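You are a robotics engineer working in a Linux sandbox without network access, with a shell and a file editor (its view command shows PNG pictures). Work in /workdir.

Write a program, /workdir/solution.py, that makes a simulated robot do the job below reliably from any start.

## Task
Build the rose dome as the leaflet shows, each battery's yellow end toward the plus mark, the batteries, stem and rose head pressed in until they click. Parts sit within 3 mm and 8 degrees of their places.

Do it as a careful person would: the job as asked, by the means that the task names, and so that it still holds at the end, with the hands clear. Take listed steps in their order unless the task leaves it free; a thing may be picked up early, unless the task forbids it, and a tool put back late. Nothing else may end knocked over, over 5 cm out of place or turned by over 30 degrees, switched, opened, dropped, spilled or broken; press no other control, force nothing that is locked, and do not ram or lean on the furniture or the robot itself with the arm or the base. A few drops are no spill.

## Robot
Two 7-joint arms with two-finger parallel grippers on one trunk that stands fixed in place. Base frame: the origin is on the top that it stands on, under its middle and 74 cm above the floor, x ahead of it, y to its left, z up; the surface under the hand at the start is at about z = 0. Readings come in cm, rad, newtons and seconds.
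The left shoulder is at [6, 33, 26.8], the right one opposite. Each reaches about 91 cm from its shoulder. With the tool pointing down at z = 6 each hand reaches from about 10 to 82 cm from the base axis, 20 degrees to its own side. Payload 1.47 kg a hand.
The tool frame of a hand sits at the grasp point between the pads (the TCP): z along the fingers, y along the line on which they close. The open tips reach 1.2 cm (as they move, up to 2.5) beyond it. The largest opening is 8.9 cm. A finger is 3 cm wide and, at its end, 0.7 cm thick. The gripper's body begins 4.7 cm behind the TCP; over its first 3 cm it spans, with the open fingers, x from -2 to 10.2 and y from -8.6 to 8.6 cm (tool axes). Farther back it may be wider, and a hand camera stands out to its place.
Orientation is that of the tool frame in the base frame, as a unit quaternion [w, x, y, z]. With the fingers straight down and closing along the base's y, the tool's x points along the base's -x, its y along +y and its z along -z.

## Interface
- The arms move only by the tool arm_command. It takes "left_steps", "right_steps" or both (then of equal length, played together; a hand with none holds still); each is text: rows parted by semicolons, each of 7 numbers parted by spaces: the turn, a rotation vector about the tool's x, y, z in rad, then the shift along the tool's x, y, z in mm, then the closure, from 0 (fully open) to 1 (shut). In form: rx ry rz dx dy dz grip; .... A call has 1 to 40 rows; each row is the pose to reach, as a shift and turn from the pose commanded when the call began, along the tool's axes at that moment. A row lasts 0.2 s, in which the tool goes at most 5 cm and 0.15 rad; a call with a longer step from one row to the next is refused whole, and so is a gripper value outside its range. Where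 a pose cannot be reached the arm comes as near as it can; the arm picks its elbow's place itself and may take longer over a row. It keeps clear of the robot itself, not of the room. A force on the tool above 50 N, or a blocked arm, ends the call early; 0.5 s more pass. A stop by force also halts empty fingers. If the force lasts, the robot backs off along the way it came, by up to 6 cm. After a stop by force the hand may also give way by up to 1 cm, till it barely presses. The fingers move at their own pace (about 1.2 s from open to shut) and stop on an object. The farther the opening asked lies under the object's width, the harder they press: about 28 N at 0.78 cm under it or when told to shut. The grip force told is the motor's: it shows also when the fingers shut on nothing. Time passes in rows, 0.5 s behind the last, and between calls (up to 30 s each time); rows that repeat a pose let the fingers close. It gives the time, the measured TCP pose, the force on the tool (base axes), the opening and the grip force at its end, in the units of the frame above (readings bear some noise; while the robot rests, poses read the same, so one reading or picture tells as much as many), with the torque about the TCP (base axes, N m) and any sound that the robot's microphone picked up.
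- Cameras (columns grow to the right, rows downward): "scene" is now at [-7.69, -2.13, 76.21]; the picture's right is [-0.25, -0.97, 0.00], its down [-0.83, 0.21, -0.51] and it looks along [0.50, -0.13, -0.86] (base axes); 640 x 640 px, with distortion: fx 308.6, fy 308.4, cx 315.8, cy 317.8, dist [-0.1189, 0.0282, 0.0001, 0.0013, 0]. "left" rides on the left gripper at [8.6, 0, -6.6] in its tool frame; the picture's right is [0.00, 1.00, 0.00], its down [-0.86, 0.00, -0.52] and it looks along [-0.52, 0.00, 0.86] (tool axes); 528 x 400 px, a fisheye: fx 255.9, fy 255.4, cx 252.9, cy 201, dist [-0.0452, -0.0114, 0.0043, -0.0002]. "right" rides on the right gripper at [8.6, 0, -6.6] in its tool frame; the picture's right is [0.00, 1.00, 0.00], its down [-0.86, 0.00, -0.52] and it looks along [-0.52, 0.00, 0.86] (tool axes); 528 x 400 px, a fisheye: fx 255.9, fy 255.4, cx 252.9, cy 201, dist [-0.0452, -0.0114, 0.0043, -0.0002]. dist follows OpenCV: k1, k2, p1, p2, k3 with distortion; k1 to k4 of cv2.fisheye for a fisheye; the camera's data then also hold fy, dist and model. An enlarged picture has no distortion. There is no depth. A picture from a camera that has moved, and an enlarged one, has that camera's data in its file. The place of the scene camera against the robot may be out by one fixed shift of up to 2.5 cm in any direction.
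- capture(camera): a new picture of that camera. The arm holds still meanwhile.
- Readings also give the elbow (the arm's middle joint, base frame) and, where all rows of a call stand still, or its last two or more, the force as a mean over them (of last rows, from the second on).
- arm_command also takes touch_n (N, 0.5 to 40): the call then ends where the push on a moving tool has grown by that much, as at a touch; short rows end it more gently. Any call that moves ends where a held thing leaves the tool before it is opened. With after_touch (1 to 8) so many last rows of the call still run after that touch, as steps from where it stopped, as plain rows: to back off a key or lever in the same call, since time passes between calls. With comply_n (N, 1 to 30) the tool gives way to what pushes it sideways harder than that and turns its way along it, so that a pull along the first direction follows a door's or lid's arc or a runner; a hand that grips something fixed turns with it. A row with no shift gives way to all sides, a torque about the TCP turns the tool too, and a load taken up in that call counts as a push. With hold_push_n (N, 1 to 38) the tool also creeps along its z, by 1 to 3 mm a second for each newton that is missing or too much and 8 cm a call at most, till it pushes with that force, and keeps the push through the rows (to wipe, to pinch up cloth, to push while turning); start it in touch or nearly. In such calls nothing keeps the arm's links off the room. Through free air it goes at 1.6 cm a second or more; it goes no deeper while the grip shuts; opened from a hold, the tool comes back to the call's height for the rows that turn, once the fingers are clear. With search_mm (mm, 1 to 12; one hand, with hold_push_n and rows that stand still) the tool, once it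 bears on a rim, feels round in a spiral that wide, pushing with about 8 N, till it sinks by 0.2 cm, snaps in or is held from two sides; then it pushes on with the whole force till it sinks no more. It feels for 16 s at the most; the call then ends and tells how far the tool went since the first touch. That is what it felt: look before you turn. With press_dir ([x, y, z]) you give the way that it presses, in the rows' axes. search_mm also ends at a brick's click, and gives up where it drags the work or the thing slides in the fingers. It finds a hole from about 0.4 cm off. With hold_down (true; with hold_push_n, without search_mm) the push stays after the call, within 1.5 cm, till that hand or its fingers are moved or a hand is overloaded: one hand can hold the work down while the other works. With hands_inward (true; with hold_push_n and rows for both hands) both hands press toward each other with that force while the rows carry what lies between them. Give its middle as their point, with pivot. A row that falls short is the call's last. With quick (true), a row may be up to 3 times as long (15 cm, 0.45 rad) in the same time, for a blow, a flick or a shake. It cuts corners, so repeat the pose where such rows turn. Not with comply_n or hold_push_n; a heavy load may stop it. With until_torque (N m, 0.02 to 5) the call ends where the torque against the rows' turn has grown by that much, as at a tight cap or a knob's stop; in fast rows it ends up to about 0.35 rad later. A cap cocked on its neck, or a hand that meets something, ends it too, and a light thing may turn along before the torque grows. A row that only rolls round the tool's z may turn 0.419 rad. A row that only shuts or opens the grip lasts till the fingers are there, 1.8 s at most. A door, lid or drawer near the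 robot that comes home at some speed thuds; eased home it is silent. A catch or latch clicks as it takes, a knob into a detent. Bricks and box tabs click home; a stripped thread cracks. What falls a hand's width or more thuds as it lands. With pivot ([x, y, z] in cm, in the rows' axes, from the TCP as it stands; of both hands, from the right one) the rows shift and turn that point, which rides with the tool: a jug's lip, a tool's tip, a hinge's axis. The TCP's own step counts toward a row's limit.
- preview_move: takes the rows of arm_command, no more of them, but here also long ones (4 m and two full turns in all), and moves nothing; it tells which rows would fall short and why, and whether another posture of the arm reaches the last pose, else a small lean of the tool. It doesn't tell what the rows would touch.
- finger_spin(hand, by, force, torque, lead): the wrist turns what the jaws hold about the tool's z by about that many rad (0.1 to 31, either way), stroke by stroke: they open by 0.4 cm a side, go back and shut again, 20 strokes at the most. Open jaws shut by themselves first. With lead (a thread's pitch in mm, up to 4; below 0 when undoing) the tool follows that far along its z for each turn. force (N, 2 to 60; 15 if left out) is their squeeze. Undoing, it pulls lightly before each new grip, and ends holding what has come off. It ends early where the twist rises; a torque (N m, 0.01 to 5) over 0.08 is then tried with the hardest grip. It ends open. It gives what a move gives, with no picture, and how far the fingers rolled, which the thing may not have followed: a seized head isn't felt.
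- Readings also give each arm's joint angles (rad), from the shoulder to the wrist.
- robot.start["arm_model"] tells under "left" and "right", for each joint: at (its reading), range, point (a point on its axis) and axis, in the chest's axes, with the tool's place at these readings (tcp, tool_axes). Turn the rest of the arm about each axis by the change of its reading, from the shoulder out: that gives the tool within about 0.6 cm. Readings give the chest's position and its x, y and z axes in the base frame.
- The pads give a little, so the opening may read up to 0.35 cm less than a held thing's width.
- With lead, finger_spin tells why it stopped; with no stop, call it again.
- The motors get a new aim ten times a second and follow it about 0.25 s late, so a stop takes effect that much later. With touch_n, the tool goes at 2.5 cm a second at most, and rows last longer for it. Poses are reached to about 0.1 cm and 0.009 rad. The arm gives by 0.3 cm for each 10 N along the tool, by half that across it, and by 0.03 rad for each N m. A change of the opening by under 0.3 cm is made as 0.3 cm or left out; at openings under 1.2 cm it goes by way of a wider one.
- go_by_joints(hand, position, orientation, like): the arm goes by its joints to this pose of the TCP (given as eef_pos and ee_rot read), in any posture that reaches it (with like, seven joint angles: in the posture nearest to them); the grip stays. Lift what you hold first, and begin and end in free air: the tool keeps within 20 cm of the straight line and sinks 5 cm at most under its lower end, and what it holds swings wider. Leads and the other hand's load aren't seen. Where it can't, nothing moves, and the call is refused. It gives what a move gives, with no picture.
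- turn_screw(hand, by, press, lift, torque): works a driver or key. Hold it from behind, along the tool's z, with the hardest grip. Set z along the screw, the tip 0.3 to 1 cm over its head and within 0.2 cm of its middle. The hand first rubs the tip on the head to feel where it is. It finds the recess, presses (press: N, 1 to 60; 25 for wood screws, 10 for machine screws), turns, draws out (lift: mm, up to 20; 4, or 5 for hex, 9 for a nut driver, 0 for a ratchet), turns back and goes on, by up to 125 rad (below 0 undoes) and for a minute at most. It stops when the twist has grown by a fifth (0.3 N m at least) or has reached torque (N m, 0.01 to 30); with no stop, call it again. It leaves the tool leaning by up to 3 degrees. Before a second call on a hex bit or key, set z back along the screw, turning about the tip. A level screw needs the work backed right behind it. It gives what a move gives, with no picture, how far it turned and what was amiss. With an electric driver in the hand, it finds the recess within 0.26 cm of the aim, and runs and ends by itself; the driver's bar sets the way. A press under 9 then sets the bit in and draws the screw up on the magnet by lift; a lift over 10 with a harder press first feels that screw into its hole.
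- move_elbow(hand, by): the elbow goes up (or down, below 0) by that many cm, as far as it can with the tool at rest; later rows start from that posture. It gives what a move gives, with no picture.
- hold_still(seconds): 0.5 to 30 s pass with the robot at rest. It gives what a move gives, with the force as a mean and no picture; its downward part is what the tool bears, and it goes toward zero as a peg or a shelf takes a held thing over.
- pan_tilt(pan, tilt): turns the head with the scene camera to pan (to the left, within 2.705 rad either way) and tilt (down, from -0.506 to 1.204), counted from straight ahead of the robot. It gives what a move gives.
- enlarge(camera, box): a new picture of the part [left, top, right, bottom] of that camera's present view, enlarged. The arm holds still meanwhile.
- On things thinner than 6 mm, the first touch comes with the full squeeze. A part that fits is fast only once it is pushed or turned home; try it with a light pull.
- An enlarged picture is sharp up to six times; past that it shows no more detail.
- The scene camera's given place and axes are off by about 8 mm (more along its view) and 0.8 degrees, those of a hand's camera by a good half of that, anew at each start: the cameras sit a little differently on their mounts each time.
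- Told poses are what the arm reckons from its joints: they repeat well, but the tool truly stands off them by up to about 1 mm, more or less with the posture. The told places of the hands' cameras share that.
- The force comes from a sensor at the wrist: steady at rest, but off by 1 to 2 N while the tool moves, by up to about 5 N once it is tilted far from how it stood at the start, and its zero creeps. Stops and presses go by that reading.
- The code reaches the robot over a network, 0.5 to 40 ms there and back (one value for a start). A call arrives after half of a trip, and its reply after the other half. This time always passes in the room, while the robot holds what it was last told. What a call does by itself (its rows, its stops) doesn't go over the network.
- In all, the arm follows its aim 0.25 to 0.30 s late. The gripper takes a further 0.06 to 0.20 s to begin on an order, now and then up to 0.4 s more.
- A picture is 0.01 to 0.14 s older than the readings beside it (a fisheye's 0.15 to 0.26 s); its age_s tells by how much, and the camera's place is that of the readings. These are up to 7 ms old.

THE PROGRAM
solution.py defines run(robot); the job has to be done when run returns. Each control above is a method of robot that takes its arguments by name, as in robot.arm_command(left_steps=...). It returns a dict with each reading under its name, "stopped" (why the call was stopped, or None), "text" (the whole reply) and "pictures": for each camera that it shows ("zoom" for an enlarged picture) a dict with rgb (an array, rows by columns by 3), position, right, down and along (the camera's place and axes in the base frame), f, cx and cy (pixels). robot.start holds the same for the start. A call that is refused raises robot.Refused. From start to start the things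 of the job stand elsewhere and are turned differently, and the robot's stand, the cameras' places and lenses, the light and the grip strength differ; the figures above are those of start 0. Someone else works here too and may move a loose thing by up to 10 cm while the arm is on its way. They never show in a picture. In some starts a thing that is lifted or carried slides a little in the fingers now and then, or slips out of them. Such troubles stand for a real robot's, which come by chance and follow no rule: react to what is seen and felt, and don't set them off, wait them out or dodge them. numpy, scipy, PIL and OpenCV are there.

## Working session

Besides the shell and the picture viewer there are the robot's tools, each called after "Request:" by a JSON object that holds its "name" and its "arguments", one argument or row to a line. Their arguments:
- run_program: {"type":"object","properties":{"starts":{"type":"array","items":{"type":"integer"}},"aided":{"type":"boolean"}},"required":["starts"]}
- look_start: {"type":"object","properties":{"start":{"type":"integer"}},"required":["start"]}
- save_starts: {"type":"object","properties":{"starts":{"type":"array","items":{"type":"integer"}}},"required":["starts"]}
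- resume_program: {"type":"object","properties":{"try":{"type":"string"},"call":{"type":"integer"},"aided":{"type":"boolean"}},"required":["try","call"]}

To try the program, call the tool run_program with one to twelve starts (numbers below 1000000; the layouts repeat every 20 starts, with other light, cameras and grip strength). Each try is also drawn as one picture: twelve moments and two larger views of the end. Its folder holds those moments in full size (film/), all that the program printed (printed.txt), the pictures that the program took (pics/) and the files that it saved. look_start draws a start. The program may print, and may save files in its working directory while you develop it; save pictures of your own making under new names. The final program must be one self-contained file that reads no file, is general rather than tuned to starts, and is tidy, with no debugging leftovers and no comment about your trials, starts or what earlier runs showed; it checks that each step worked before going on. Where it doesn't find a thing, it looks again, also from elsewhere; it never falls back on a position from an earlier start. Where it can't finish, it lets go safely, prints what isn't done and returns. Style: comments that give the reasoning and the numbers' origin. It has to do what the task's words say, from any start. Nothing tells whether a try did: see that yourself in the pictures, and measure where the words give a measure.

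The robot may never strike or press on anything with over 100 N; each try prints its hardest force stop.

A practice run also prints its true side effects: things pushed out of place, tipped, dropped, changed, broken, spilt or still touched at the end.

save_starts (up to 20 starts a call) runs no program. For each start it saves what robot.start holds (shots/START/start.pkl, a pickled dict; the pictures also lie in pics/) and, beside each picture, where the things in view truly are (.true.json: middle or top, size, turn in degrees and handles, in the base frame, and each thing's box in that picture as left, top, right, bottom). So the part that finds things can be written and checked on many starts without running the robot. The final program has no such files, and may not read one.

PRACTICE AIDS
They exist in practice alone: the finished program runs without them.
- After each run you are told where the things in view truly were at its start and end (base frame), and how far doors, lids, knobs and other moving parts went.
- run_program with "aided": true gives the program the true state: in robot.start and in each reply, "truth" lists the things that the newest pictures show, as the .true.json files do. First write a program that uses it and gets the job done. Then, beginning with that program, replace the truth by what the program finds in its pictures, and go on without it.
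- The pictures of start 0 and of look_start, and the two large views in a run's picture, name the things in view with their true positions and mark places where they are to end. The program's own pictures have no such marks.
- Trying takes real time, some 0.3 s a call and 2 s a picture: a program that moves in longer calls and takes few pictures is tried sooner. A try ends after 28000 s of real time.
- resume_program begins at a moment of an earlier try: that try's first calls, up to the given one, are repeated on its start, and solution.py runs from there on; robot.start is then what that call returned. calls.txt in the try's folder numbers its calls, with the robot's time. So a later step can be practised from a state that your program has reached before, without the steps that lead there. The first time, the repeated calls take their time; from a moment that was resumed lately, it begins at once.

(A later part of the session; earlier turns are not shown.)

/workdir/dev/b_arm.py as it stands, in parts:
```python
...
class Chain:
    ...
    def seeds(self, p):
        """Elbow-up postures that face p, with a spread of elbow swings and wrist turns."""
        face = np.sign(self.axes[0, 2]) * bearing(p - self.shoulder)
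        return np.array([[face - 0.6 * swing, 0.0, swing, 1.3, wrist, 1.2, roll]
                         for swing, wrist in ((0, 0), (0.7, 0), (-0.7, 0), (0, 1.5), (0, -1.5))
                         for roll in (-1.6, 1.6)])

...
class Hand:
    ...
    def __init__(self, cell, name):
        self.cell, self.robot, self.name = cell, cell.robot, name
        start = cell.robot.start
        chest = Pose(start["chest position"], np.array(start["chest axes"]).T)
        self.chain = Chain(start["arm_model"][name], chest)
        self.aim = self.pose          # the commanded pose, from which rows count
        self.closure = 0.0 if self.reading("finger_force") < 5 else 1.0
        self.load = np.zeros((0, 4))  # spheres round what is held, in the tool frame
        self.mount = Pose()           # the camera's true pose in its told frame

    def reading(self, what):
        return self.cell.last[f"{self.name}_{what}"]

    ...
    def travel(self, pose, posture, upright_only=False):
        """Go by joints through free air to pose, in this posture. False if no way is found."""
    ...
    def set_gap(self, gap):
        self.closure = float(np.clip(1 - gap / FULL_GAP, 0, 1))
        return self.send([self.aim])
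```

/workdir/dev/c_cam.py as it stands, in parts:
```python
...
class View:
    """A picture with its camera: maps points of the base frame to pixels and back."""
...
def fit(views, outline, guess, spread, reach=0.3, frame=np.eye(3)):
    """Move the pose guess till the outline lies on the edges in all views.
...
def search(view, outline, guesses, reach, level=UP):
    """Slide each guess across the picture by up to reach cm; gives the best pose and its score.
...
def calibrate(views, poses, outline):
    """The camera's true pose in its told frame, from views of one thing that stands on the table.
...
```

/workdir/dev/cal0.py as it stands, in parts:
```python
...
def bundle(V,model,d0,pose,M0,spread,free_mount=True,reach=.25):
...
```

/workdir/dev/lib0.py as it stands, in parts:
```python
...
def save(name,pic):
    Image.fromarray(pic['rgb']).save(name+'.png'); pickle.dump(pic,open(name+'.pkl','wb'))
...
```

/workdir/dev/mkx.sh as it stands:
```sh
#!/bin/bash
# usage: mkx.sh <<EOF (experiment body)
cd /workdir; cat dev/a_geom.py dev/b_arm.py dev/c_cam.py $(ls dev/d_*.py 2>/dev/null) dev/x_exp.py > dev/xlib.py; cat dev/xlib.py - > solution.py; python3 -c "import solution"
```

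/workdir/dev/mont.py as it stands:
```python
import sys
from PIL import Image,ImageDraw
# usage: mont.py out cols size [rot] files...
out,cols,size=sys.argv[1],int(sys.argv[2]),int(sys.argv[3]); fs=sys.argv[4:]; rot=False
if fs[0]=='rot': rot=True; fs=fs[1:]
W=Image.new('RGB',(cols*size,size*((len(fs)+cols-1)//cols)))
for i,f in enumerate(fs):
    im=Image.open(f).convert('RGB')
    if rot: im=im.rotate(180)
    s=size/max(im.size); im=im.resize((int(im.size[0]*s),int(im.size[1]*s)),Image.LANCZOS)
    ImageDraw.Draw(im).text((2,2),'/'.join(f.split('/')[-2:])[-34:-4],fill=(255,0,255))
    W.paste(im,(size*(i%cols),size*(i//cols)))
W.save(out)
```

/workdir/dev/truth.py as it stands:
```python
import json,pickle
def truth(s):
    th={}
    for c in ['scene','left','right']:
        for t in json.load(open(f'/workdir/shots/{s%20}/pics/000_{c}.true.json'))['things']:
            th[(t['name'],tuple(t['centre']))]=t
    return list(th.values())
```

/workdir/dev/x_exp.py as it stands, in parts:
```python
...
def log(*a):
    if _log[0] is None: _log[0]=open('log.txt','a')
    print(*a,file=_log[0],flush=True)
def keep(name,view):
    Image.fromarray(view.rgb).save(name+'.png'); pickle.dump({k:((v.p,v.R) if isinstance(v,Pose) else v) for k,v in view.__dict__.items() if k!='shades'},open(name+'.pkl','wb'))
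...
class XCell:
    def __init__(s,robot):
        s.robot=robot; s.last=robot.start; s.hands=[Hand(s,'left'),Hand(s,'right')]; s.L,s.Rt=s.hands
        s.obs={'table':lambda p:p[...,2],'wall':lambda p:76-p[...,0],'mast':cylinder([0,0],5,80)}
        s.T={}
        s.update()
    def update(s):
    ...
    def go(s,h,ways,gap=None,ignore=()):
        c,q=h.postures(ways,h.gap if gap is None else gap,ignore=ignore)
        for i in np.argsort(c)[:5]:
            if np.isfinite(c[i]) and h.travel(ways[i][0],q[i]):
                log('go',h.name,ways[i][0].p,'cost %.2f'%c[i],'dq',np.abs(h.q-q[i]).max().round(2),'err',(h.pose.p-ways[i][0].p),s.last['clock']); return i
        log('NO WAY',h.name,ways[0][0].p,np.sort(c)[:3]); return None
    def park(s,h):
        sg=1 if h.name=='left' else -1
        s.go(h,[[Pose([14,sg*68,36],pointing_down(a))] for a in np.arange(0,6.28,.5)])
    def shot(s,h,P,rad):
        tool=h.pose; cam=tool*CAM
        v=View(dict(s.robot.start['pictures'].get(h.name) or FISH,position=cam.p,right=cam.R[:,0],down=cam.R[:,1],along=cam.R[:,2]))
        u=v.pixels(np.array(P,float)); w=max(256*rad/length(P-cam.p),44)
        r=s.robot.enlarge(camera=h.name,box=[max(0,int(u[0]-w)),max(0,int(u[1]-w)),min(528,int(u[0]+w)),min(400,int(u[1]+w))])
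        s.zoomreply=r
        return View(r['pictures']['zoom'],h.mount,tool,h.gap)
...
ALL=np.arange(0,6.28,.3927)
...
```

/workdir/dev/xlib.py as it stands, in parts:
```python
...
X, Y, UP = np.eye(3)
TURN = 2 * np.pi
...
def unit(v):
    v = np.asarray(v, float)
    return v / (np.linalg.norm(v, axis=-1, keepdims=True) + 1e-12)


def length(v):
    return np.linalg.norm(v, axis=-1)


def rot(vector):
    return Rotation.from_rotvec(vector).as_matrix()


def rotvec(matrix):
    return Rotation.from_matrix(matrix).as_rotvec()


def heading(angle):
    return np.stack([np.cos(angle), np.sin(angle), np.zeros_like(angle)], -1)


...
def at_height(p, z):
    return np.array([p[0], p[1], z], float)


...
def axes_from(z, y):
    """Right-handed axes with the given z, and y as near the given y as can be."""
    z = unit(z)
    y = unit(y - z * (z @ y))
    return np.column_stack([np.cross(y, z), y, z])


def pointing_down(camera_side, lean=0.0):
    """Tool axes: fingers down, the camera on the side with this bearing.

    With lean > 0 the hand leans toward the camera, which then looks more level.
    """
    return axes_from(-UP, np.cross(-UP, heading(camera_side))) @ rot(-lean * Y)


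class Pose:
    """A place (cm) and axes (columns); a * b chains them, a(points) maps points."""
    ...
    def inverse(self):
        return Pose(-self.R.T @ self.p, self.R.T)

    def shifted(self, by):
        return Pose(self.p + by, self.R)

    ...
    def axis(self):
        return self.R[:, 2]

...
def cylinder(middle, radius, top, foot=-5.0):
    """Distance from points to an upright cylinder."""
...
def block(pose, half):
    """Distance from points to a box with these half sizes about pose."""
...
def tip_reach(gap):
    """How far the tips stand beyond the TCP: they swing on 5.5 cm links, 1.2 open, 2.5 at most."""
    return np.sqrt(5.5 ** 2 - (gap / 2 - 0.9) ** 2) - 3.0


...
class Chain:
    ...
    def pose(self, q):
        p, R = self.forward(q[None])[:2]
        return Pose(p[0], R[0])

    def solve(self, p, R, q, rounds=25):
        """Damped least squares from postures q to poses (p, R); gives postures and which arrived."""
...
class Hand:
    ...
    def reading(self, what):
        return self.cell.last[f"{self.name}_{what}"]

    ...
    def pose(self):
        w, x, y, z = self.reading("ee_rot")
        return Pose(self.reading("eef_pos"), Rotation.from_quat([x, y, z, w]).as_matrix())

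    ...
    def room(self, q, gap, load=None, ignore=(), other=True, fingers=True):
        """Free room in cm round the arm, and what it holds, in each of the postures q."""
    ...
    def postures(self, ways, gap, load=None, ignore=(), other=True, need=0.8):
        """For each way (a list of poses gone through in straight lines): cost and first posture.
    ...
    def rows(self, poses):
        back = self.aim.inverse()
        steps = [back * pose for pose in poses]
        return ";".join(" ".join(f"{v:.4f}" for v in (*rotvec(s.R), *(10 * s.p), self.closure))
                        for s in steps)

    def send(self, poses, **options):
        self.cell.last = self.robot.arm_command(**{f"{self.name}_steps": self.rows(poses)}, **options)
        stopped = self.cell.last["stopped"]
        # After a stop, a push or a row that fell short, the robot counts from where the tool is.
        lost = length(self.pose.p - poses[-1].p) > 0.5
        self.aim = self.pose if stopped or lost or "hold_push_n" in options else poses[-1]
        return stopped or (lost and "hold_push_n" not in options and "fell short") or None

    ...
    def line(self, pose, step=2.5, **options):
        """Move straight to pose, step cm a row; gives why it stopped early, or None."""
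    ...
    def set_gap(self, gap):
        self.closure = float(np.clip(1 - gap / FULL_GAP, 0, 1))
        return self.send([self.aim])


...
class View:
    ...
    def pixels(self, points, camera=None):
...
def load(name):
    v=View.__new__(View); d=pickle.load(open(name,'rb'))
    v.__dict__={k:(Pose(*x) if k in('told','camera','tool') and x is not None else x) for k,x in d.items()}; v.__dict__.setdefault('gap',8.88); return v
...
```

View /tmp/a.png

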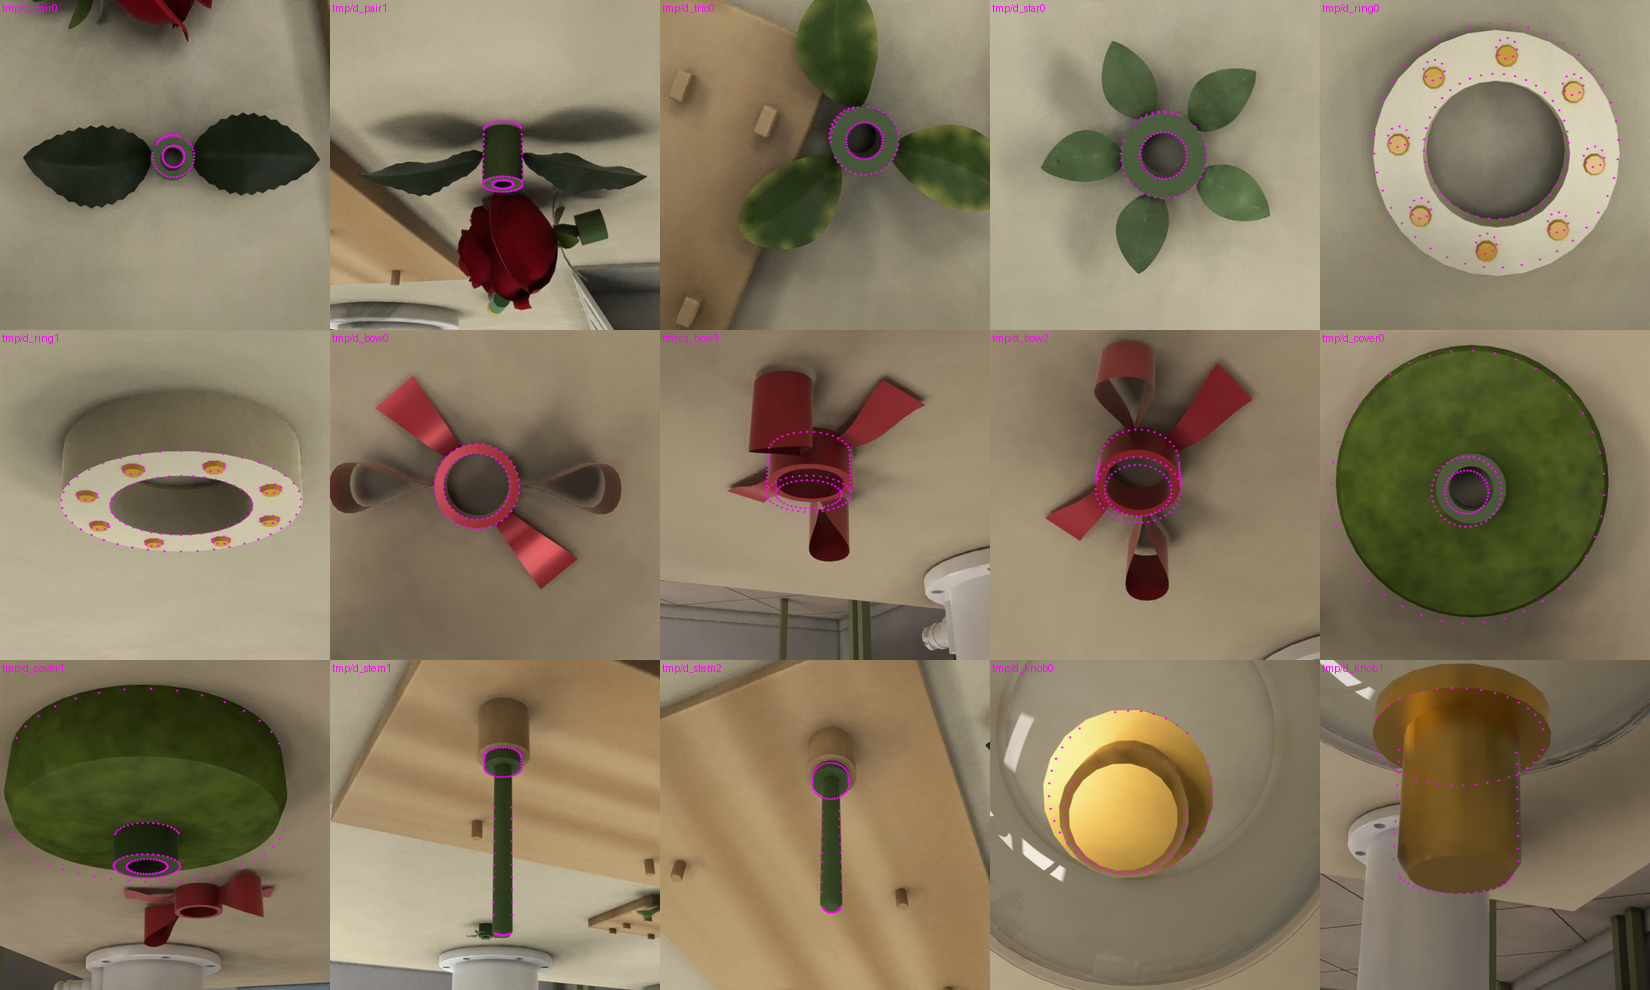

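```bash
cd /workdir
dev/mkx.sh <<'E'
def run(robot):
    c=XCell(robot); L,R=c.hands; T=c.T
    c.park(R)
    def probe(h,n,P,sides,gaps,top):
        ways=[[Pose(at_height(P,z),pointing_down(a)) for z in(10,3)] for a in sides]
        i=c.go(h,ways,gap=5,ignore=[n]); Rr=ways[i][0].R
        for g in gaps:
            h.set_gap(g); e=tip_reach(g)
            h.line(Pose(at_height(P,top+.4+e),Rr)); st=h.line(Pose(at_height(P,-.3+e),Rr),step=.15,touch_n=2)
            log(n,'gap',h.gap,'tip z',round(h.pose.p[2]-e,2),h.force,st)
            h.line(h.aim.shifted(.1*UP)); h.set_gap(0); log('   closed',h.gap,h.reading('finger_force'),h.force)
            keep(f'{n}_g{g}',c.shot(h,h.pose([0,0,2.5]),3.5))
            h.set_gap(g); h.line(Pose(at_height(P,8),Rr))
        return Rr
    a=np.radians(T['trio']['yaw']); P=np.array(T['trio']['centre'])-.55*heading(a)
    Rr=probe(L,'trio',[33.3,31.8,0],a+np.arange(6)*TURN/6,[2.0,7],1.9)
    # small steps
    t=L.aim
    for d in ([.05,0,0],[.1,0,0],[.1,.03,0],[.1,.03,.03],[0,0,0],[0,0,0]):
        L.line(t.shifted(d)); log('small',d,L.pose.p-t.p,rotvec(L.pose.R@t.R.T))
    a=np.radians(T['star']['yaw']); probe(L,'star',[18.28,40.28,0],a+np.arange(10)*TURN/10,[2.0,5],1.3)
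    a=np.radians(T['pair']['yaw']); probe(L,'pair',T['pair']['centre'],[a,a+np.pi],[2.0],1.9)
    c.park(L)
    a=np.radians(T['bow']['yaw']); probe(R,'bow',T['bow']['centre'],[a-.4,a+np.pi-.4],[3.8],2.8)
E
```

```text
(no output)
```

Request:
{"name": "run_program", "arguments": {
  "starts": [10],
  "aided": true
}}

```text
start 10: the program crashed; ended at 31 s after 25 calls; force stops 0; side effects: none; picture: runs/008_start10/film.png
truly, at the start (base frame, cm): marble dome base middle [37.1, 13.6, 3.2], turned -106.0 degrees; moss cover middle [16.8, -0.2, 2.0], turned -3.0 degrees; light ring middle [35.1, -9.7, 0.6], turned -62.0 degrees; large leaf pair middle [57.6, 51.3, 0.9], turned -13.0 degrees; small leaf trio middle [33.0, 31.5, 0.9], turned -119.0 degrees; sepal star middle [18.2, 40.2, 0.6], turned -160.0 degrees; clear dome middle [48.1, -19.8, 10.4], turned -3.0 degrees; satin bow middle [15.0, -15.0, 1.4], turned 32.0 degrees; battery middle [22.6, 11.3, 0.7], turned -82.0 degrees; battery middle [50.9, 21.7, 0.7], turned -110.0 degrees; rose stem middle [47.8, 54.0, 5.1], turned -90.0 degrees; silk rose head middle [57.6, 45.3, 2.0], turned 78.0 degrees; leaflet middle [66.6, 10.2, 13.3], turned -87.0 degrees; peg board middle [43.8, 45.5, 1.4], turned -90.0 degrees; battery rest middle [28.3, 29.5, 0.6], turned -90.0 degrees
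truly, at the end (base frame, cm): marble dome base middle [37.1, 13.6, 3.2], turned -106.0 degrees; moss cover middle [16.8, -0.2, 2.0], turned -3.0 degrees; light ring middle [35.1, -9.7, 0.6], turned -62.0 degrees; large leaf pair middle [57.6, 51.3, 0.9], turned -13.0 degrees; small leaf trio middle [34.1, 32.6, 1.0], turned -128.0 degrees; sepal star middle [18.2, 40.2, 0.6], turned -160.0 degrees; clear dome middle [48.1, -19.8, 10.4], turned -3.0 degrees; satin bow middle [15.0, -15.0, 1.4], turned 32.0 degrees; battery middle [22.6, 11.3, 0.7], turned -82.0 degrees; battery middle [50.9, 21.7, 0.7], turned -110.0 degrees; rose stem middle [47.8, 54.0, 5.1], turned -90.0 degrees; silk rose head middle [57.6, 45.3, 2.0], turned 78.0 degrees; battery rest middle [30.0, 28.5, 0.6], turned -88.0 degrees; peg board middle [43.8, 45.5, 1.4], turned -90.0 degrees; leaflet middle [66.6, 10.2, 13.3], turned -87.0 degrees
Traceback (most recent call last):
  File "solution.py", line 829, in run
    a=np.radians(T['star']['yaw']); probe(L,'star',[18.28,40.28,0],a+np.arange(10)*TURN/10,[2.0,5],1.3)
                                    ~~~~~^^^^^^^^^^^^^^^^^^^^^^^^^^^^^^^^^^^^^^^^^^^^^^^^^^^^^^^^^^^^^^
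  File "solution.py", line 814, in probe
    i=c.go(h,ways,gap=5,ignore=[n]); Rr=ways[i][0].R
                                        ~~~~^^^
TypeError: list indices must be integers or slices, not NoneType
```

```bash
cd /workdir; d=$(ls -d runs/* | tail -1); cat $d/log.txt | cut -c1-200;  python3 dev/mont.py /tmp/a.png 3 400 $d/*_g*.png
```

```text
go right [ 14. -68.  36.] cost 0.29 dq 0.03 err [-0.06  0.01 -0.01] 3.7
go left [33.3 31.8 10. ] cost 2.17 dq 0.02 err [-0.06  0.01 -0.07] 6.3
trio gap 1.95 tip z 1.54 [-0.2  0.1  0.7] stopped in row 8 (left hand): the force on the tool changed by as much as was asked; the commanded pose now lies on the row's line, as far along as the tool g
   closed 0.0 22.3 [-0.4  0.2  3.1]
trio gap 7.05 tip z 0.77 [ 0.  -0.5  1. ] stopped in row 12 (left hand): the force on the tool changed by as much as was asked; the commanded pose now lies on the row's line, as far along as the tool 
   closed 1.61 27.9 [-2.1  0.5 15.1]
small [0.05, 0, 0] [ 0.13  0.04 -0.01] [-0.001  0.002  0.   ]
small [0.1, 0, 0] [ 0.12  0.04 -0.01] [-0.001  0.002  0.   ]
small [0.1, 0.03, 0] [ 0.12  0.04 -0.01] [-0.001  0.002  0.   ]
small [0.1, 0.03, 0.03] [ 0.12  0.04 -0.01] [-0.001  0.002  0.   ]
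small [0, 0, 0] [ 0.01  0.03 -0.01] [-0.001  0.002  0.   ]
small [0, 0, 0] [ 0.02  0.03 -0.01] [-0.001  0.002  0.   ]
NO WAY left [18.28 40.28 10.  ] [inf inf inf]
```

View /tmp/a.png

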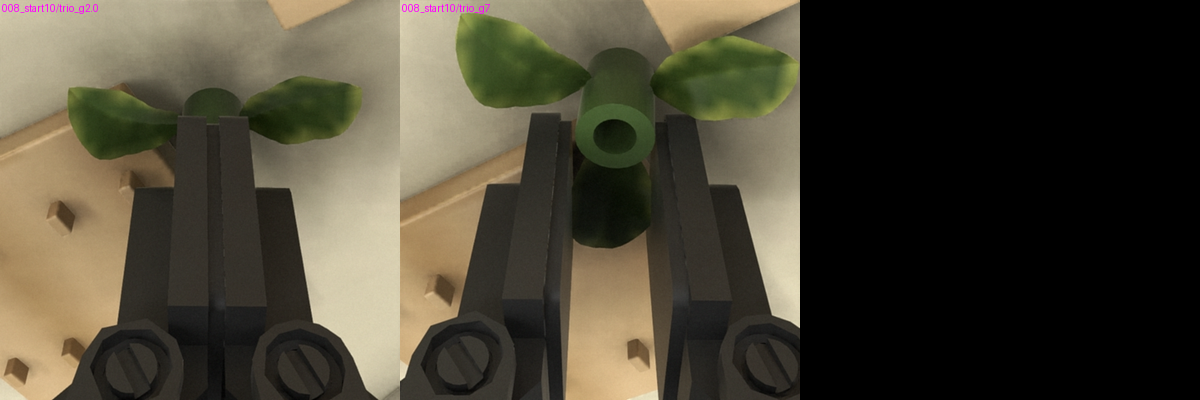

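```bash
cd /workdir; dev/mkx.sh <<'E'
import re
def run(robot):
    c=XCell(robot); L,R=c.hands; T=c.T
    c.park(R)
    P=np.array([36,40,0.]); P=np.array([28,48,0.])
    Rr=pointing_down(0.5); c.go(L,[[Pose(P+8*UP,Rr)]])
    for g in [8.88,7,5,3,2,1.3,.5]:
        L.set_gap(g); L.line(Pose(P+3.3*UP,Rr)); st=L.line(Pose(P,Rr),step=.1,touch_n=2); log('gap',L.gap,'z',L.pose.p[2],'formula',tip_reach(L.gap).round(2),L.force)
        if g==2: log(st)
        L.line(Pose(P+3.3*UP,Rr))
    t=Pose(P+4*UP,Rr)
    for d in ([0,0,0],[0,0,0],[.03,0,0],[.06,0,0],[.09,0,0],[.12,0,0],[.12,.04,0],[.12,.08,0],[0,0,0]):
        L.line(t.shifted(np.array(d)+.6*UP)); L.line(t.shifted(d),step=.3); e=L.pose.p-t.p-d
        L.send([L.aim]*5); log('from above',d,e,L.pose.p-t.p-d,rotvec(L.pose.R@t.R.T))
    for k in range(8):
        d=np.array([.03*k,0,0]); L.line(t.shifted(d)); log('creep',d,L.pose.p-t.p-d)
    L.set_gap(3)
    def limit(h,centre,b,side,z):
        Rr=pointing_down(b+side); s=Pose(at_height(centre,z)+24*heading(b),Rr)
        cost,q=h.postures([[s]],3,ignore=list(c.obs),need=-9)
        up=s.shifted((28-z)*UP)
        if c.go(h,[[up]]) is None: return
        poses=[s.shifted(-r*heading(b)) for r in np.arange(0,19,.5)]
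        r=robot.preview_move(**{h.name+'_steps':h.rows(poses)})['text']
        m=re.search(r'\(row (\d+): ([^;]*)',r); k=int(m.group(1))-1 if m else 37
        qq=h.q[None]
        for p in poses[:max(k,1)]: qq,ok=h.chain.solve(p.p[None],p.R[None],qq,15)
        keepo=c.obs; c.obs={'mast':keepo['mast']}; rm=h.room(qq,3); c.obs=keepo
        log('LIMIT',centre,'b',b,'side',side,'z',z,'r',24-.5*k,m.group(2) if m else r,'myroom',rm.round(1),ok,qq[0].round(2))
    for b,side,z in [(.5,0,3),(.5,1.57,3),(.5,-1.57,3),(.5,2.6,3),(.5,0,12),(-1,0,3),(-1,0,22)]: limit(L,[6,33],b,side,z)
    for b,side,z in [(.3,0,3),(.3,1.57,3),(.3,3.14,3),(.3,0,15),(1.2,0,3),(1.2,1.57,3),(1.2,0,20)]: limit(L,[0,0],b,side,z)
    c.go(L,[[Pose([18,22,14],pointing_down(.9,.7))]]); v=c.shot(L,[0,0,12],16); keep('mast1',v)
    c.go(L,[[Pose([4,17,14],pointing_down(a,.7))] for a in (1.3,1,.7)]); v=c.shot(L,[0,0,12],16); keep('mast2',v)
E
```

```text
(no output)
```

Request:
{"name": "run_program", "arguments": {
  "starts": [11],
  "aided": true
}}

```text
start 11: the program ran to its end; ended at 126 s after 92 calls; force stops 0; side effects: none; picture: runs/009_start11/film.png
truly, at the start (base frame, cm): marble dome base middle [36.3, -1.8, 3.2], turned -92.0 degrees; moss cover middle [17.6, -21.7, 2.0], turned 163.0 degrees; light ring middle [11.2, 6.8, 0.6], turned -155.0 degrees; large leaf pair middle [46.0, 42.0, 1.9], turned -80.0 degrees; small leaf trio middle [35.5, 23.5, 0.9], turned 0.0 degrees; sepal star middle [21.6, 23.7, 0.6], turned -110.0 degrees; clear dome middle [47.1, -26.4, 10.4], turned 115.0 degrees; satin bow middle [30.9, -43.3, 1.4], turned -133.0 degrees; battery middle [30.4, -14.4, 0.7], turned 160.0 degrees; battery middle [43.6, 11.6, 0.7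], turned 29.0 degrees; rose stem middle [53.1, 42.0, 5.1], turned -86.0 degrees; silk rose head middle [60.4, 29.8, 2.3], turned 23.0 degrees; peg board middle [49.7, 33.3, 1.4], turned -86.0 degrees; battery rest middle [28.3, 14.5, 0.6], turned -90.0 degrees; leaflet middle [67.8, -7.0, 13.3], turned -92.0 degrees
truly, at the end (base frame, cm): marble dome base middle [36.3, -1.8, 3.2], turned -92.0 degrees; moss cover middle [17.6, -21.7, 2.0], turned 163.0 degrees; light ring middle [11.2, 6.8, 0.6], turned -155.0 degrees; large leaf pair middle [46.0, 42.0, 1.9], turned -80.0 degrees; small leaf trio middle [35.5, 23.5, 0.9], turned 0.0 degrees; sepal star middle [21.6, 23.7, 0.6], turned -110.0 degrees; clear dome middle [47.1, -26.4, 10.4], turned 115.0 degrees; satin bow middle [30.9, -43.3, 1.4], turned -133.0 degrees; battery middle [30.4, -14.4, 0.7], turned 160.0 degrees; battery middle [43.6, 11.6, 0.7], turned 29.0 degrees; rose stem middle [53.1, 42.0, 5.1], turned -86.0 degrees; silk rose head middle [60.4, 29.8, 2.3], turned 23.0 degrees; battery rest middle [28.3, 14.5, 0.6], turned -90.0 degrees; peg board middle [49.7, 33.3, 1.4], turned -86.0 degrees
```

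```bash
cd /workdir; d=$(ls -d runs/* | tail -1); grep -v '^go' $d/log.txt | cut -c1-400; cat > /tmp/g.py <<E
import sys,glob; sys.path.insert(0,'dev')
from xlib import *
for k,f in enumerate(sorted(glob.glob('$d/mast?.pkl'))):
    v=load(f); im=v.rgb.copy(); s=unit(np.cross(UP,v.camera.p))
    for z in range(0,40,5):
      for a in range(-10,11,5):
        u=v.pixels(np.array([0,0,z])+a*s); cv2.circle(im,(int(u[0]),int(u[1])),3 if a==0 else 2,(255,0,0),-1)
    Image.fromarray(im).save(f'/tmp/mast{k}.png')
E
python3 /tmp/g.py; python3 dev/mont.py /tmp/a.png 2 450 rot /tmp/mast?.png
```

```text
gap 8.89 z 1.23 formula 1.21 [-0.1  0.3  0.5]
gap 6.99 z 1.87 formula 1.85 [0.  0.2 1. ]
gap 5.02 z 2.29 formula 2.26 [-0.4  0.   0.1]
gap 3.0 z 2.51 formula 2.47 [-0.2  0.4  0.3]
gap 2.01 z 2.51 formula 2.5 [ 0.1 -0.1  0.5]
stopped in row 10 (left hand): the force on the tool changed by as much as was asked; the commanded pose now lies on the row's line, as far along as the tool got
gap 1.29 z 2.53 formula 2.49 [-0.3  0.1  0.6]
gap 0.61 z 2.49 formula 2.47 [-0.8  0.   1. ]
from above [0, 0, 0] [ 0.03 -0.04  0.01] [ 0.02 -0.04  0.01] [-0.002  0.001  0.005]
from above [0, 0, 0] [ 0.04 -0.03  0.  ] [ 0.04 -0.03  0.01] [-0.002  0.001  0.005]
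from above [0.03, 0, 0] [-0.01 -0.06 -0.01] [ 0.   -0.04  0.01] [-0.002  0.001  0.005]
from above [0.06, 0, 0] [ 0.04 -0.04  0.03] [ 0.04 -0.03  0.04] [-0.002  0.001  0.005]
from above [0.09, 0, 0] [ 0.03 -0.06 -0.01] [ 0.04 -0.05  0.01] [-0.002  0.001  0.005]
from above [0.12, 0, 0] [0.09 0.02 0.  ] [0.09 0.03 0.  ] [-0.002  0.001  0.005]
from above [0.12, 0.04, 0] [ 0.   -0.    0.02] [0.   0.01 0.04] [-0.002  0.001  0.005]
from above [0.12, 0.08, 0] [ 0.01  0.05 -0.01] [0.01 0.06 0.  ] [-0.002  0.001  0.005]
from above [0, 0, 0] [ 0.01 -0.02  0.  ] [ 0.01 -0.01  0.01] [-0.002  0.001  0.005]
creep [0. 0. 0.] [ 0.01 -0.02  0.01]
creep [0.03 0.   0.  ] [-0.02 -0.01  0.01]
creep [0.06 0.   0.  ] [ 0.05 -0.02  0.02]
creep [0.09 0.   0.  ] [ 0.01 -0.02  0.02]
creep [0.12 0.   0.  ] [-0.01  0.07  0.  ]
creep [0.15 0.   0.  ] [0.06 0.09 0.03]
creep [0.18 0.   0.  ] [0.02 0.08 0.02]
creep [0.21 0.   0.  ] [-0.01  0.08  0.02]
LIMIT [6, 33] b 0.5 side 0 z 3 r 17.5 the arm would meet the robot's body myroom [1.] [False] [-0.36 -0.91 -0.41  3.04 -0.47  0.77  0.22]
LIMIT [6, 33] b 0.5 side 1.57 z 3 r 17.5 the arm would meet the robot's body myroom [1.5] [False] [-0.52 -0.95  0.07  3.04  0.09  0.77  1.53]
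LIMIT [6, 33] b 0.5 side -1.57 z 3 r 17.5 the arm would meet the robot's body myroom [1.5] [False] [-0.5  -0.95  0.01  3.04  0.02  0.77 -1.58]
LIMIT [6, 33] b 0.5 side 2.6 z 3 r 19.0 joint 4, 7 at its end (1 is at the shoulder) myroom [0.6] [False] [-0.59 -0.65  0.2   3.04  0.23  0.57  2.48]
LIMIT [6, 33] b 0.5 side 0 z 12 r 12.0 the arm would meet the robot's body myroom [-1.] [False] [-0.21 -1.77 -0.41  3.04 -0.4   1.69  0.33]
LIMIT [6, 33] b -1 side 0 z 3 r 17.5 the arm would meet the robot's body myroom [0.9] [False] [ 0.84 -0.9   0.47  3.04  0.53  0.78 -0.25]
LIMIT [6, 33] b -1 side 0 z 22 r 11.0 the arm would meet the robot's body myroom [-2.1] [ True] [ 0.93 -1.5   0.04  2.93  0.04  1.72 -0.07]
LIMIT [0, 0] b 0.3 side 0 z 3 r 6.5 the arm would meet the robot's body myroom [-5.1] [ True] [ 1.25 -0.07  0.31  2.82  0.06  0.39  1.81]
LIMIT [0, 0] b 0.3 side 1.57 z 3 r 9.5 the arm would meet the robot's body myroom [-2.2] [ True] [ 0.3  -0.24  1.28  2.82  0.55  0.45  2.93]
LIMIT [0, 0] b 0.3 side 3.14 z 3 r 12.0 the arm would meet the robot's body myroom [-4.3] [ True] [ 1.21 -0.1   0.18  2.86  0.05  0.39 -1.51]
LIMIT [0, 0] b 0.3 side 0 z 15 r 5.5 every row is in reach myroom [-6.1] [ True] [ 1.23 -0.46  0.35  2.7   0.2   0.89  1.72]
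NO WAY left [ 8.697 22.369 28.   ] [inf]
NO WAY left [ 8.697 22.369 28.   ] [inf]
NO WAY left [ 8.697 22.369 28.   ] [inf]
NO WAY left [ 4. 17. 14.] [inf inf inf]
```

View /tmp/a.png

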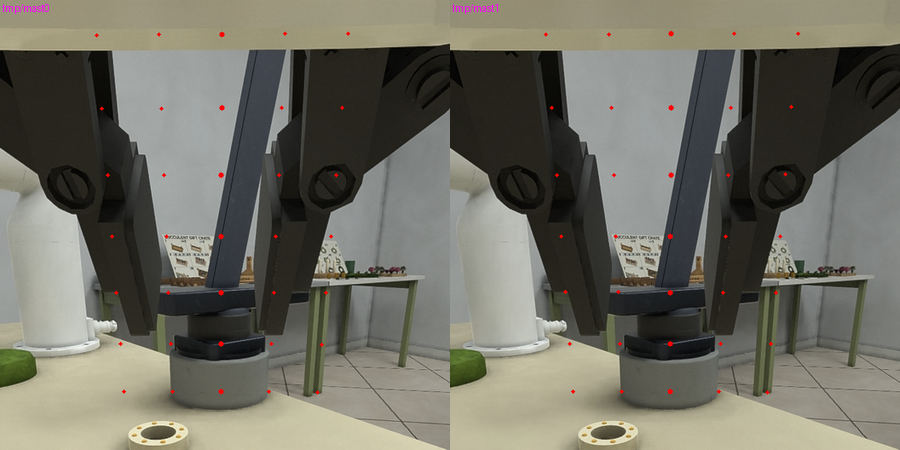

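```bash
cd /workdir
python3 - <<'E'
import sys; sys.path.insert(0,'dev')
from truth import truth
import numpy as np
for s in range(20):
    for t in truth(s):
        x,y,_=t['centre']; d=[np.hypot(x-6,y-33),np.hypot(x-6,y+33),np.hypot(x,y)]
        if min(d[:2])<19.5 or d[2]<14: print(s,t['name'],(x,y),np.round(d).astype(int),t['yaw'],end=' | ')
s=open('dev/x_exp.py').read()
s=s.replace("'mast':cylinder([0,0],5,80)}","'mast':cylinder([0,0],5,4.5),'neck':cylinder([0,0],3.5,8),'bar':block(Pose([-1,0,9]),np.array([8,2.5,1.5])),'post':block(Pose([-9,0,45],rot(-.26*Y)),np.array([2.5,2,37]))}")
open('dev/x_exp.py','w').write(s)
E
dev/mkx.sh <<'E'
def run(robot):
    c=XCell(robot); L,R=c.hands; T=c.T
    c.park(R)
    def probe(h,n,tag,off,sides,g,tipz,w):
        c.shot(h,h.pose([0,0,12]),20); c.update()
        t=c.T[n]; a=np.radians(t['yaw']); P=at_height(np.array(t['centre'])+off*heading(a),t['foot_top_z'][0] if n!='head' else 0)
        ways=[[Pose(P+z*UP,pointing_down(a+s)) for z in(9,3)] for s in sides]
        i=c.go(h,ways,gap=g,ignore=[n])
        if i is None: return
        Rr=ways[i][0].R; h.set_gap(g); keep(f'{n}{tag}_0',c.shot(h,P,4))
        st=h.line(Pose(P+(tipz+tip_reach(w))*UP,Rr),step=.5,touch_n=3)
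        h.set_gap(0); log(n,tag,'side',sides[i],'closed',h.gap,h.reading('finger_force'),h.force,bool(st),'tipz',h.pose.p[2]-tip_reach(h.gap)-P[2])
        low=h.aim; h.line(low.shifted(3*UP)); log('   lifted',h.gap,h.force); keep(f'{n}{tag}_1',c.shot(h,h.pose([0,0,2.3]),3.5))
        r=c.zoomreply; log('   ',[(t['centre'],t['yaw'],t['tilt']) for t in r['truth'] if t['name'].endswith(n)],h.pose.p,'was',t['centre'],t['yaw'],t['tilt'])
        h.line(low.shifted(-.1*UP),step=.5,touch_n=2); h.set_gap(g); h.line(low.shifted(7*UP))
    q=np.pi/2
    probe(L,'trio','a',.1,[q,-q],7,.3,5.1)
    probe(L,'trio','b',.8,[0,np.pi],2.6,.3,1.6)
    probe(L,'star','a',0,[q,-q],5,.25,3.4)
    probe(L,'pair','a',0,[0,np.pi],3.8,.4,2.4)
    c.park(L)
    probe(R,'bow','a',0,[-.4,np.pi-.4,.4,np.pi+.4],4.5,.2,3)
    probe(R,'ring','a',0,list(ALL),6,.2,4.4)
E
```

```text
0 moss cover (20.2, -30.5) [65 14 37] -97.0 | 0 light ring (24.2, 26.2) [19 62 36] -146.0 | 0 battery (9.6, 3.4) [30 37 10] 90.0 | 1 large leaf pair (19.1, 30.6) [13 65 36] -153.0 | 2 satin bow (23.0, -30.8) [66 17 38] -106.0 | 4 moss cover (3.2, -21.6) [55 12 22] 0.0 | 5 moss cover (20.1, -19.7) [55 19 28] -148.0 | 5 sepal star (8.4, 14.2) [19 47 16] 98.0 | 5 battery (11.7, -0.9) [34 33 12] 143.0 | 6 moss cover (7.9, -17.4) [50 16 19] -66.0 | 6 battery (18.6, 18.3) [19 53 26] 172.0 | 6 silk rose head (18.0, 23.3) [15 58 29] -108.0 | 8 moss cover (15.7, -17.6) [52 18 24] 173.0 | 9 sepal star (9.2, 8.1) [25 41 12] -16.0 | 9 satin bow (17.3, -43.4) [77 15 47] -154.0 | 9 battery (22.6, -25.4) [61 18 34] 20.0 | 10 sepal star (18.2, 40.2) [14 74 44] -160.0 | 11 moss cover (17.6, -21.7) [56 16 28] 163.0 | 11 light ring (11.2, 6.8) [27 40 13] -155.0 | 11 sepal star (21.6, 23.7) [18 59 32] -110.0 | 12 satin bow (18.9, -43.7) [78 17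 48] 53.0 | 13 large leaf pair (24.6, 38.0) [19 73 45] 131.0 | 14 sepal star (15.7, 37.0) [10 71 40] -115.0 | 14 satin bow (21.0, -28.6) [63 16 35] -7.0 | 14 battery rest (22.6, 27.9) [17 63 36] -94.0 | 15 large leaf pair (17.3, 29.5) [12 64 34] -88.0 | 16 moss cover (4.9, -16.2) [49 17 17] 17.0 | 17 moss cover (24.7, -32.1) [68 19 41] -89.0 | 18 light ring (14.9, 20.9) [15 55 26] -10.0 | 19 small leaf trio (18.2, 36.9) [13 71 41] -121.0 | 
```

Request:
{"name": "run_program", "arguments": {
  "starts": [11],
  "aided": true
}}

```text
start 11: the program ran to its end; ended at 73 s after 52 calls; force stops 1, the hardest at 50 N; side effects: none; picture: runs/010_start11/film.png
truly, at the start (base frame, cm): marble dome base middle [36.3, -1.8, 3.2], turned -92.0 degrees; moss cover middle [17.6, -21.7, 2.0], turned 163.0 degrees; light ring middle [11.2, 6.8, 0.6], turned -155.0 degrees; large leaf pair middle [46.0, 42.0, 1.9], turned -80.0 degrees; small leaf trio middle [35.5, 23.5, 0.9], turned 0.0 degrees; sepal star middle [21.6, 23.7, 0.6], turned -110.0 degrees; clear dome middle [47.1, -26.4, 10.4], turned 115.0 degrees; satin bow middle [30.9, -43.3, 1.4], turned -133.0 degrees; battery middle [30.4, -14.4, 0.7], turned 160.0 degrees; battery middle [43.6, 11.6, 0.7], turned 29.0 degrees; rose stem middle [53.1, 42.0, 5.1], turned -86.0 degrees; silk rose head middle [60.4, 29.8, 2.3], turned 23.0 degrees; peg board middle [49.7, 33.3, 1.4], turned -86.0 degrees; battery rest middle [28.3, 14.5, 0.6], turned -90.0 degrees; leaflet middle [67.8, -7.0, 13.3], turned -92.0 degrees
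truly, at the end (base frame, cm): marble dome base middle [36.3, -1.8, 3.2], turned -92.0 degrees; moss cover middle [17.6, -21.7, 2.0], turned 163.0 degrees; light ring middle [11.2, 6.8, 0.6], turned -155.0 degrees; large leaf pair middle [46.0, 42.0, 1.9], turned -80.0 degrees; small leaf trio middle [35.4, 23.4, 0.9], turned -10.0 degrees; sepal star middle [21.6, 23.7, 0.6], turned -110.0 degrees; clear dome middle [47.1, -26.4, 10.4], turned 115.0 degrees; satin bow middle [30.6, -43.3, 1.4], turned -135.0 degrees; battery middle [30.4, -14.4, 0.7], turned 160.0 degrees; battery middle [43.6, 11.6, 0.7], turned 29.0 degrees; rose stem middle [53.1, 42.0, 5.1], turned -86.0 degrees; silk rose head middle [60.4, 29.8, 2.3], turned 23.0 degrees; battery rest middle [28.3, 14.5, 0.6], turned -90.0 degrees
```

```bash
cd /workdir; d=$(ls -d runs/* | tail -1); grep -v '^go' $d/log.txt | cut -c1-300;  python3 dev/mont.py /tmp/a.png 3 400 $d/*_1.png
```

```text
trio a side -1.5707963267948966 closed 4.75 27.7 [0.1 0.6 0.6] False tipz 0.2714742616459813
   lifted 4.75 [0.1 0.2 0. ]
    [([35.5, 23.6, 3.9], -4.0, 0)] [35.57 23.51  5.6 ] was [35.5, 23.5, 0.9] 0.0 0
trio b side 0 closed 1.56 27.4 [-0.3  0.3  0.1] False tipz 0.3013092467388203
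   lifted 1.56 [0.2 0.2 0.3]
    [([35.5, 23.5, 3.9], -8.0, 0)] [36.31 23.56  5.83] was [35.5, 23.6, 0.9] -4.0 0
NO WAY left [21.6 23.7  9. ] [inf inf]
NO WAY left [46. 42. 10.] [inf inf]
bow a side 3.541592653589793 closed 2.09 27.9 [-0.2 -0.3  7.7] True tipz 0.6519116958710094
   lifted 1.86 [0.2 0.  0.1]
    [([30.4, -43.2, 4.2], -132.0, 0)] [ 30.84 -43.28   5.97] was [30.9, -43.3, 1.4] -133.0 0
ring a side 2.7489 closed 4.26 26.9 [ 0.1 -0.2  0. ] False tipz 0.1593004187886069
   lifted 4.26 [ 0.1 -0.3 -0.7]
    [([11.3, 6.8, 3.6], -155.0, 0)] [11.23  6.74  5.53] was [11.2, 6.8, 0.6] -155.0 0
```

View /tmp/a.png

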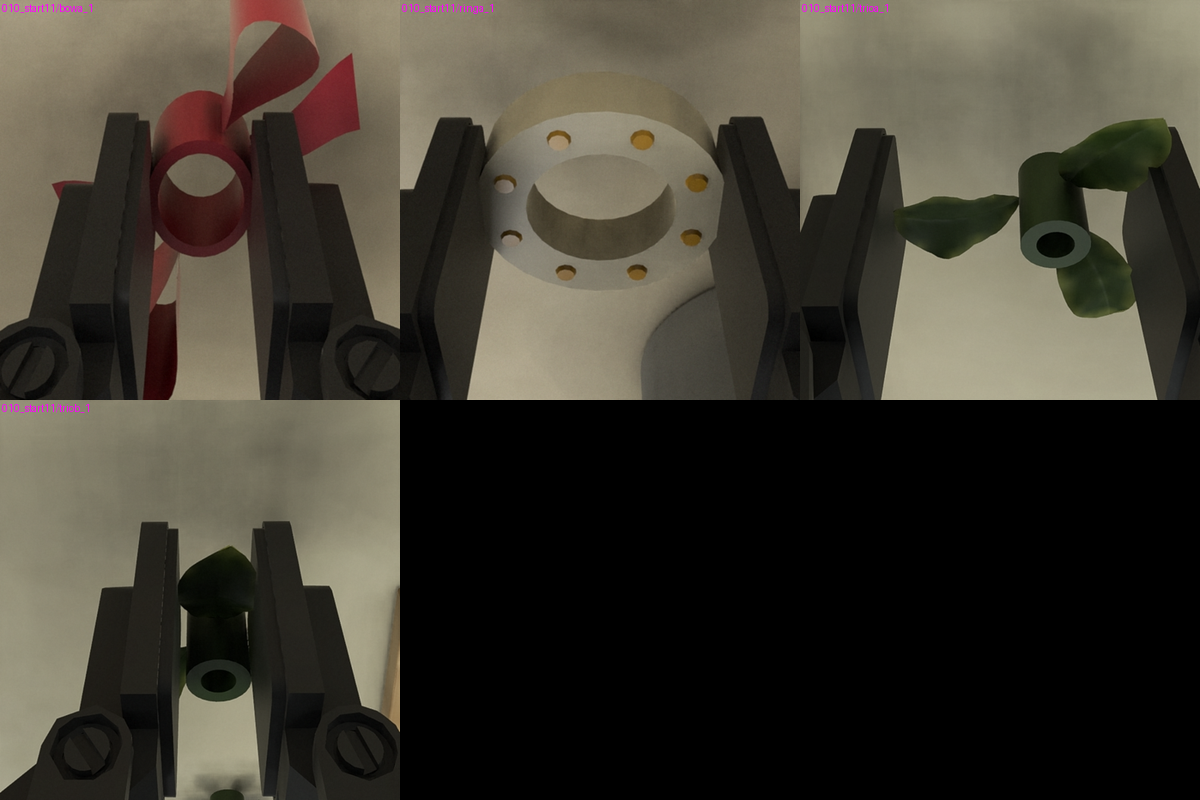

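```bash
cd /workdir
python3 - <<'E'
s=open('dev/b_arm.py').read()
s=s.replace('''        self.mount = Pose()           # the camera's true pose in its told frame
''','''        self.mount = Pose()           # the camera's true pose in its told frame
        self.lens = View(start["pictures"][name])
        self.camera = self.pose.inverse() * self.lens.told   # as told, in the tool frame
''')
s=s.replace('''                         for swing, wrist in ((0, 0), (0.7, 0), (-0.7, 0), (0, 1.5), (0, -1.5))
                         for roll in (-1.6, 1.6)])''','''                         for swing, wrist in ((0, 0), (0.9, 0), (-0.9, 0), (0, 1.5), (0, -1.5))
                         for roll in (-1.6, 1.6)])''')
s+='''    # ---- looking

    def shot(self, point, radius):
        """An enlarged picture of what lies within radius cm of point."""
        tool = self.pose
        camera = tool * self.camera * self.mount
        middle = self.lens.pixels(point, camera)
        # Six times is the most that an enlargement gains.
        half = max(self.lens.focal[0] * np.arctan(radius / length(point - camera.p)), self.lens.size[0] / 12)
        half = min(half, self.lens.size[1] / 2)
        middle = np.clip(middle, half, self.lens.size - half)
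        reply = self.robot.enlarge(camera=self.name, box=[int(v) for v in (*(middle - half), *(middle + half))])
        self.cell.zoomreply = reply
        return View(reply["pictures"]["zoom"], self.mount, tool, self.gap)

    def viewing_pose(self, eye, point, roll):
        """The tool pose with the camera at eye and point 14 degrees above the picture's middle,
        where the fingers are least in the way. With roll 0 the gripper is beyond or over the camera."""
        along = unit(point - eye)
        right = np.cross(UP, along) if length(along[:2]) > 0.01 else Y
        looking = axes_from(along, np.cross(along, right)) @ rot(roll * UP) @ rot(-0.24 * X)
        return Pose(eye, looking) * self.camera.inverse()

    def go(self, ways, extra=0.0, **how):
        """Travel to the start of the best of these ways; gives its number, or None."""
        costs, postures = self.postures(ways, self.gap, **how)
        costs = costs + extra
        for i in np.argsort(costs)[:6]:
            if np.isfinite(costs[i]) and self.travel(ways[i][0], postures[i]):
                return i
        return None

    def go_look(self, eyes, point, extra=0.0):
        """Bring the camera to one of the places eyes, aimed at point."""
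        rolls = np.arange(12) * TURN / 12
        ways = [[self.viewing_pose(eye, point, roll)] for eye in eyes for roll in rolls]
        leaning = np.array([1 + way[0].axis[2] for way in ways])
        extra = np.repeat(np.broadcast_to(extra, len(eyes)), len(rolls))
        return self.go(ways, extra + 1.5 * leaning, need=1.5) is not None


'''
s=s.replace("        return self.send([self.aim])\n\n\n    # ---- looking","        return self.send([self.aim])\n\n    # ---- looking")
open('dev/b_arm.py','w').write(s)
E
dev/mkx.sh <<'E'
def run(robot):
    c=XCell(robot); L,R=c.hands
    c.obs={k:c.obs[k] for k in('table','wall','mast','neck','bar','post')}
    for h in c.hands: h.line(Pose(at_height(h.aim.p,38),h.aim.R),step=4)
    c.obs['slab']=lambda p:np.where(np.hypot(p[...,0]-6,np.abs(p[...,1])-33)<15,50,p[...,2]-27)
    def park(h):
        sg=1 if h.name=='left' else -1
        log('park',h.go([[Pose([-4,sg*74,38],pointing_down(a))] for a in ALL]),h.q)
    def top(h,x,y,name):
        ok=h.go_look([np.array([x,y,55.])],np.array([x,y,0.])); log(name,ok,h.q,c.last['clock'])
        keep(name,h.shot(np.array([x,y,0.]),34))
    park(R)
    top(L,52,40,'w0'); top(L,24,48,'w1'); top(L,20,6,'w2')
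    P=np.array([62,-3,12.]); log(L.go_look([np.array([22,0,50.])],P)); keep('wl',L.shot(P,45))
    park(L)
    top(R,46,-2,'w3'); top(R,46,-36,'w4'); top(R,24,-50,'w5'); top(R,14,-14,'w6')
E
```

```text
(no output)
```

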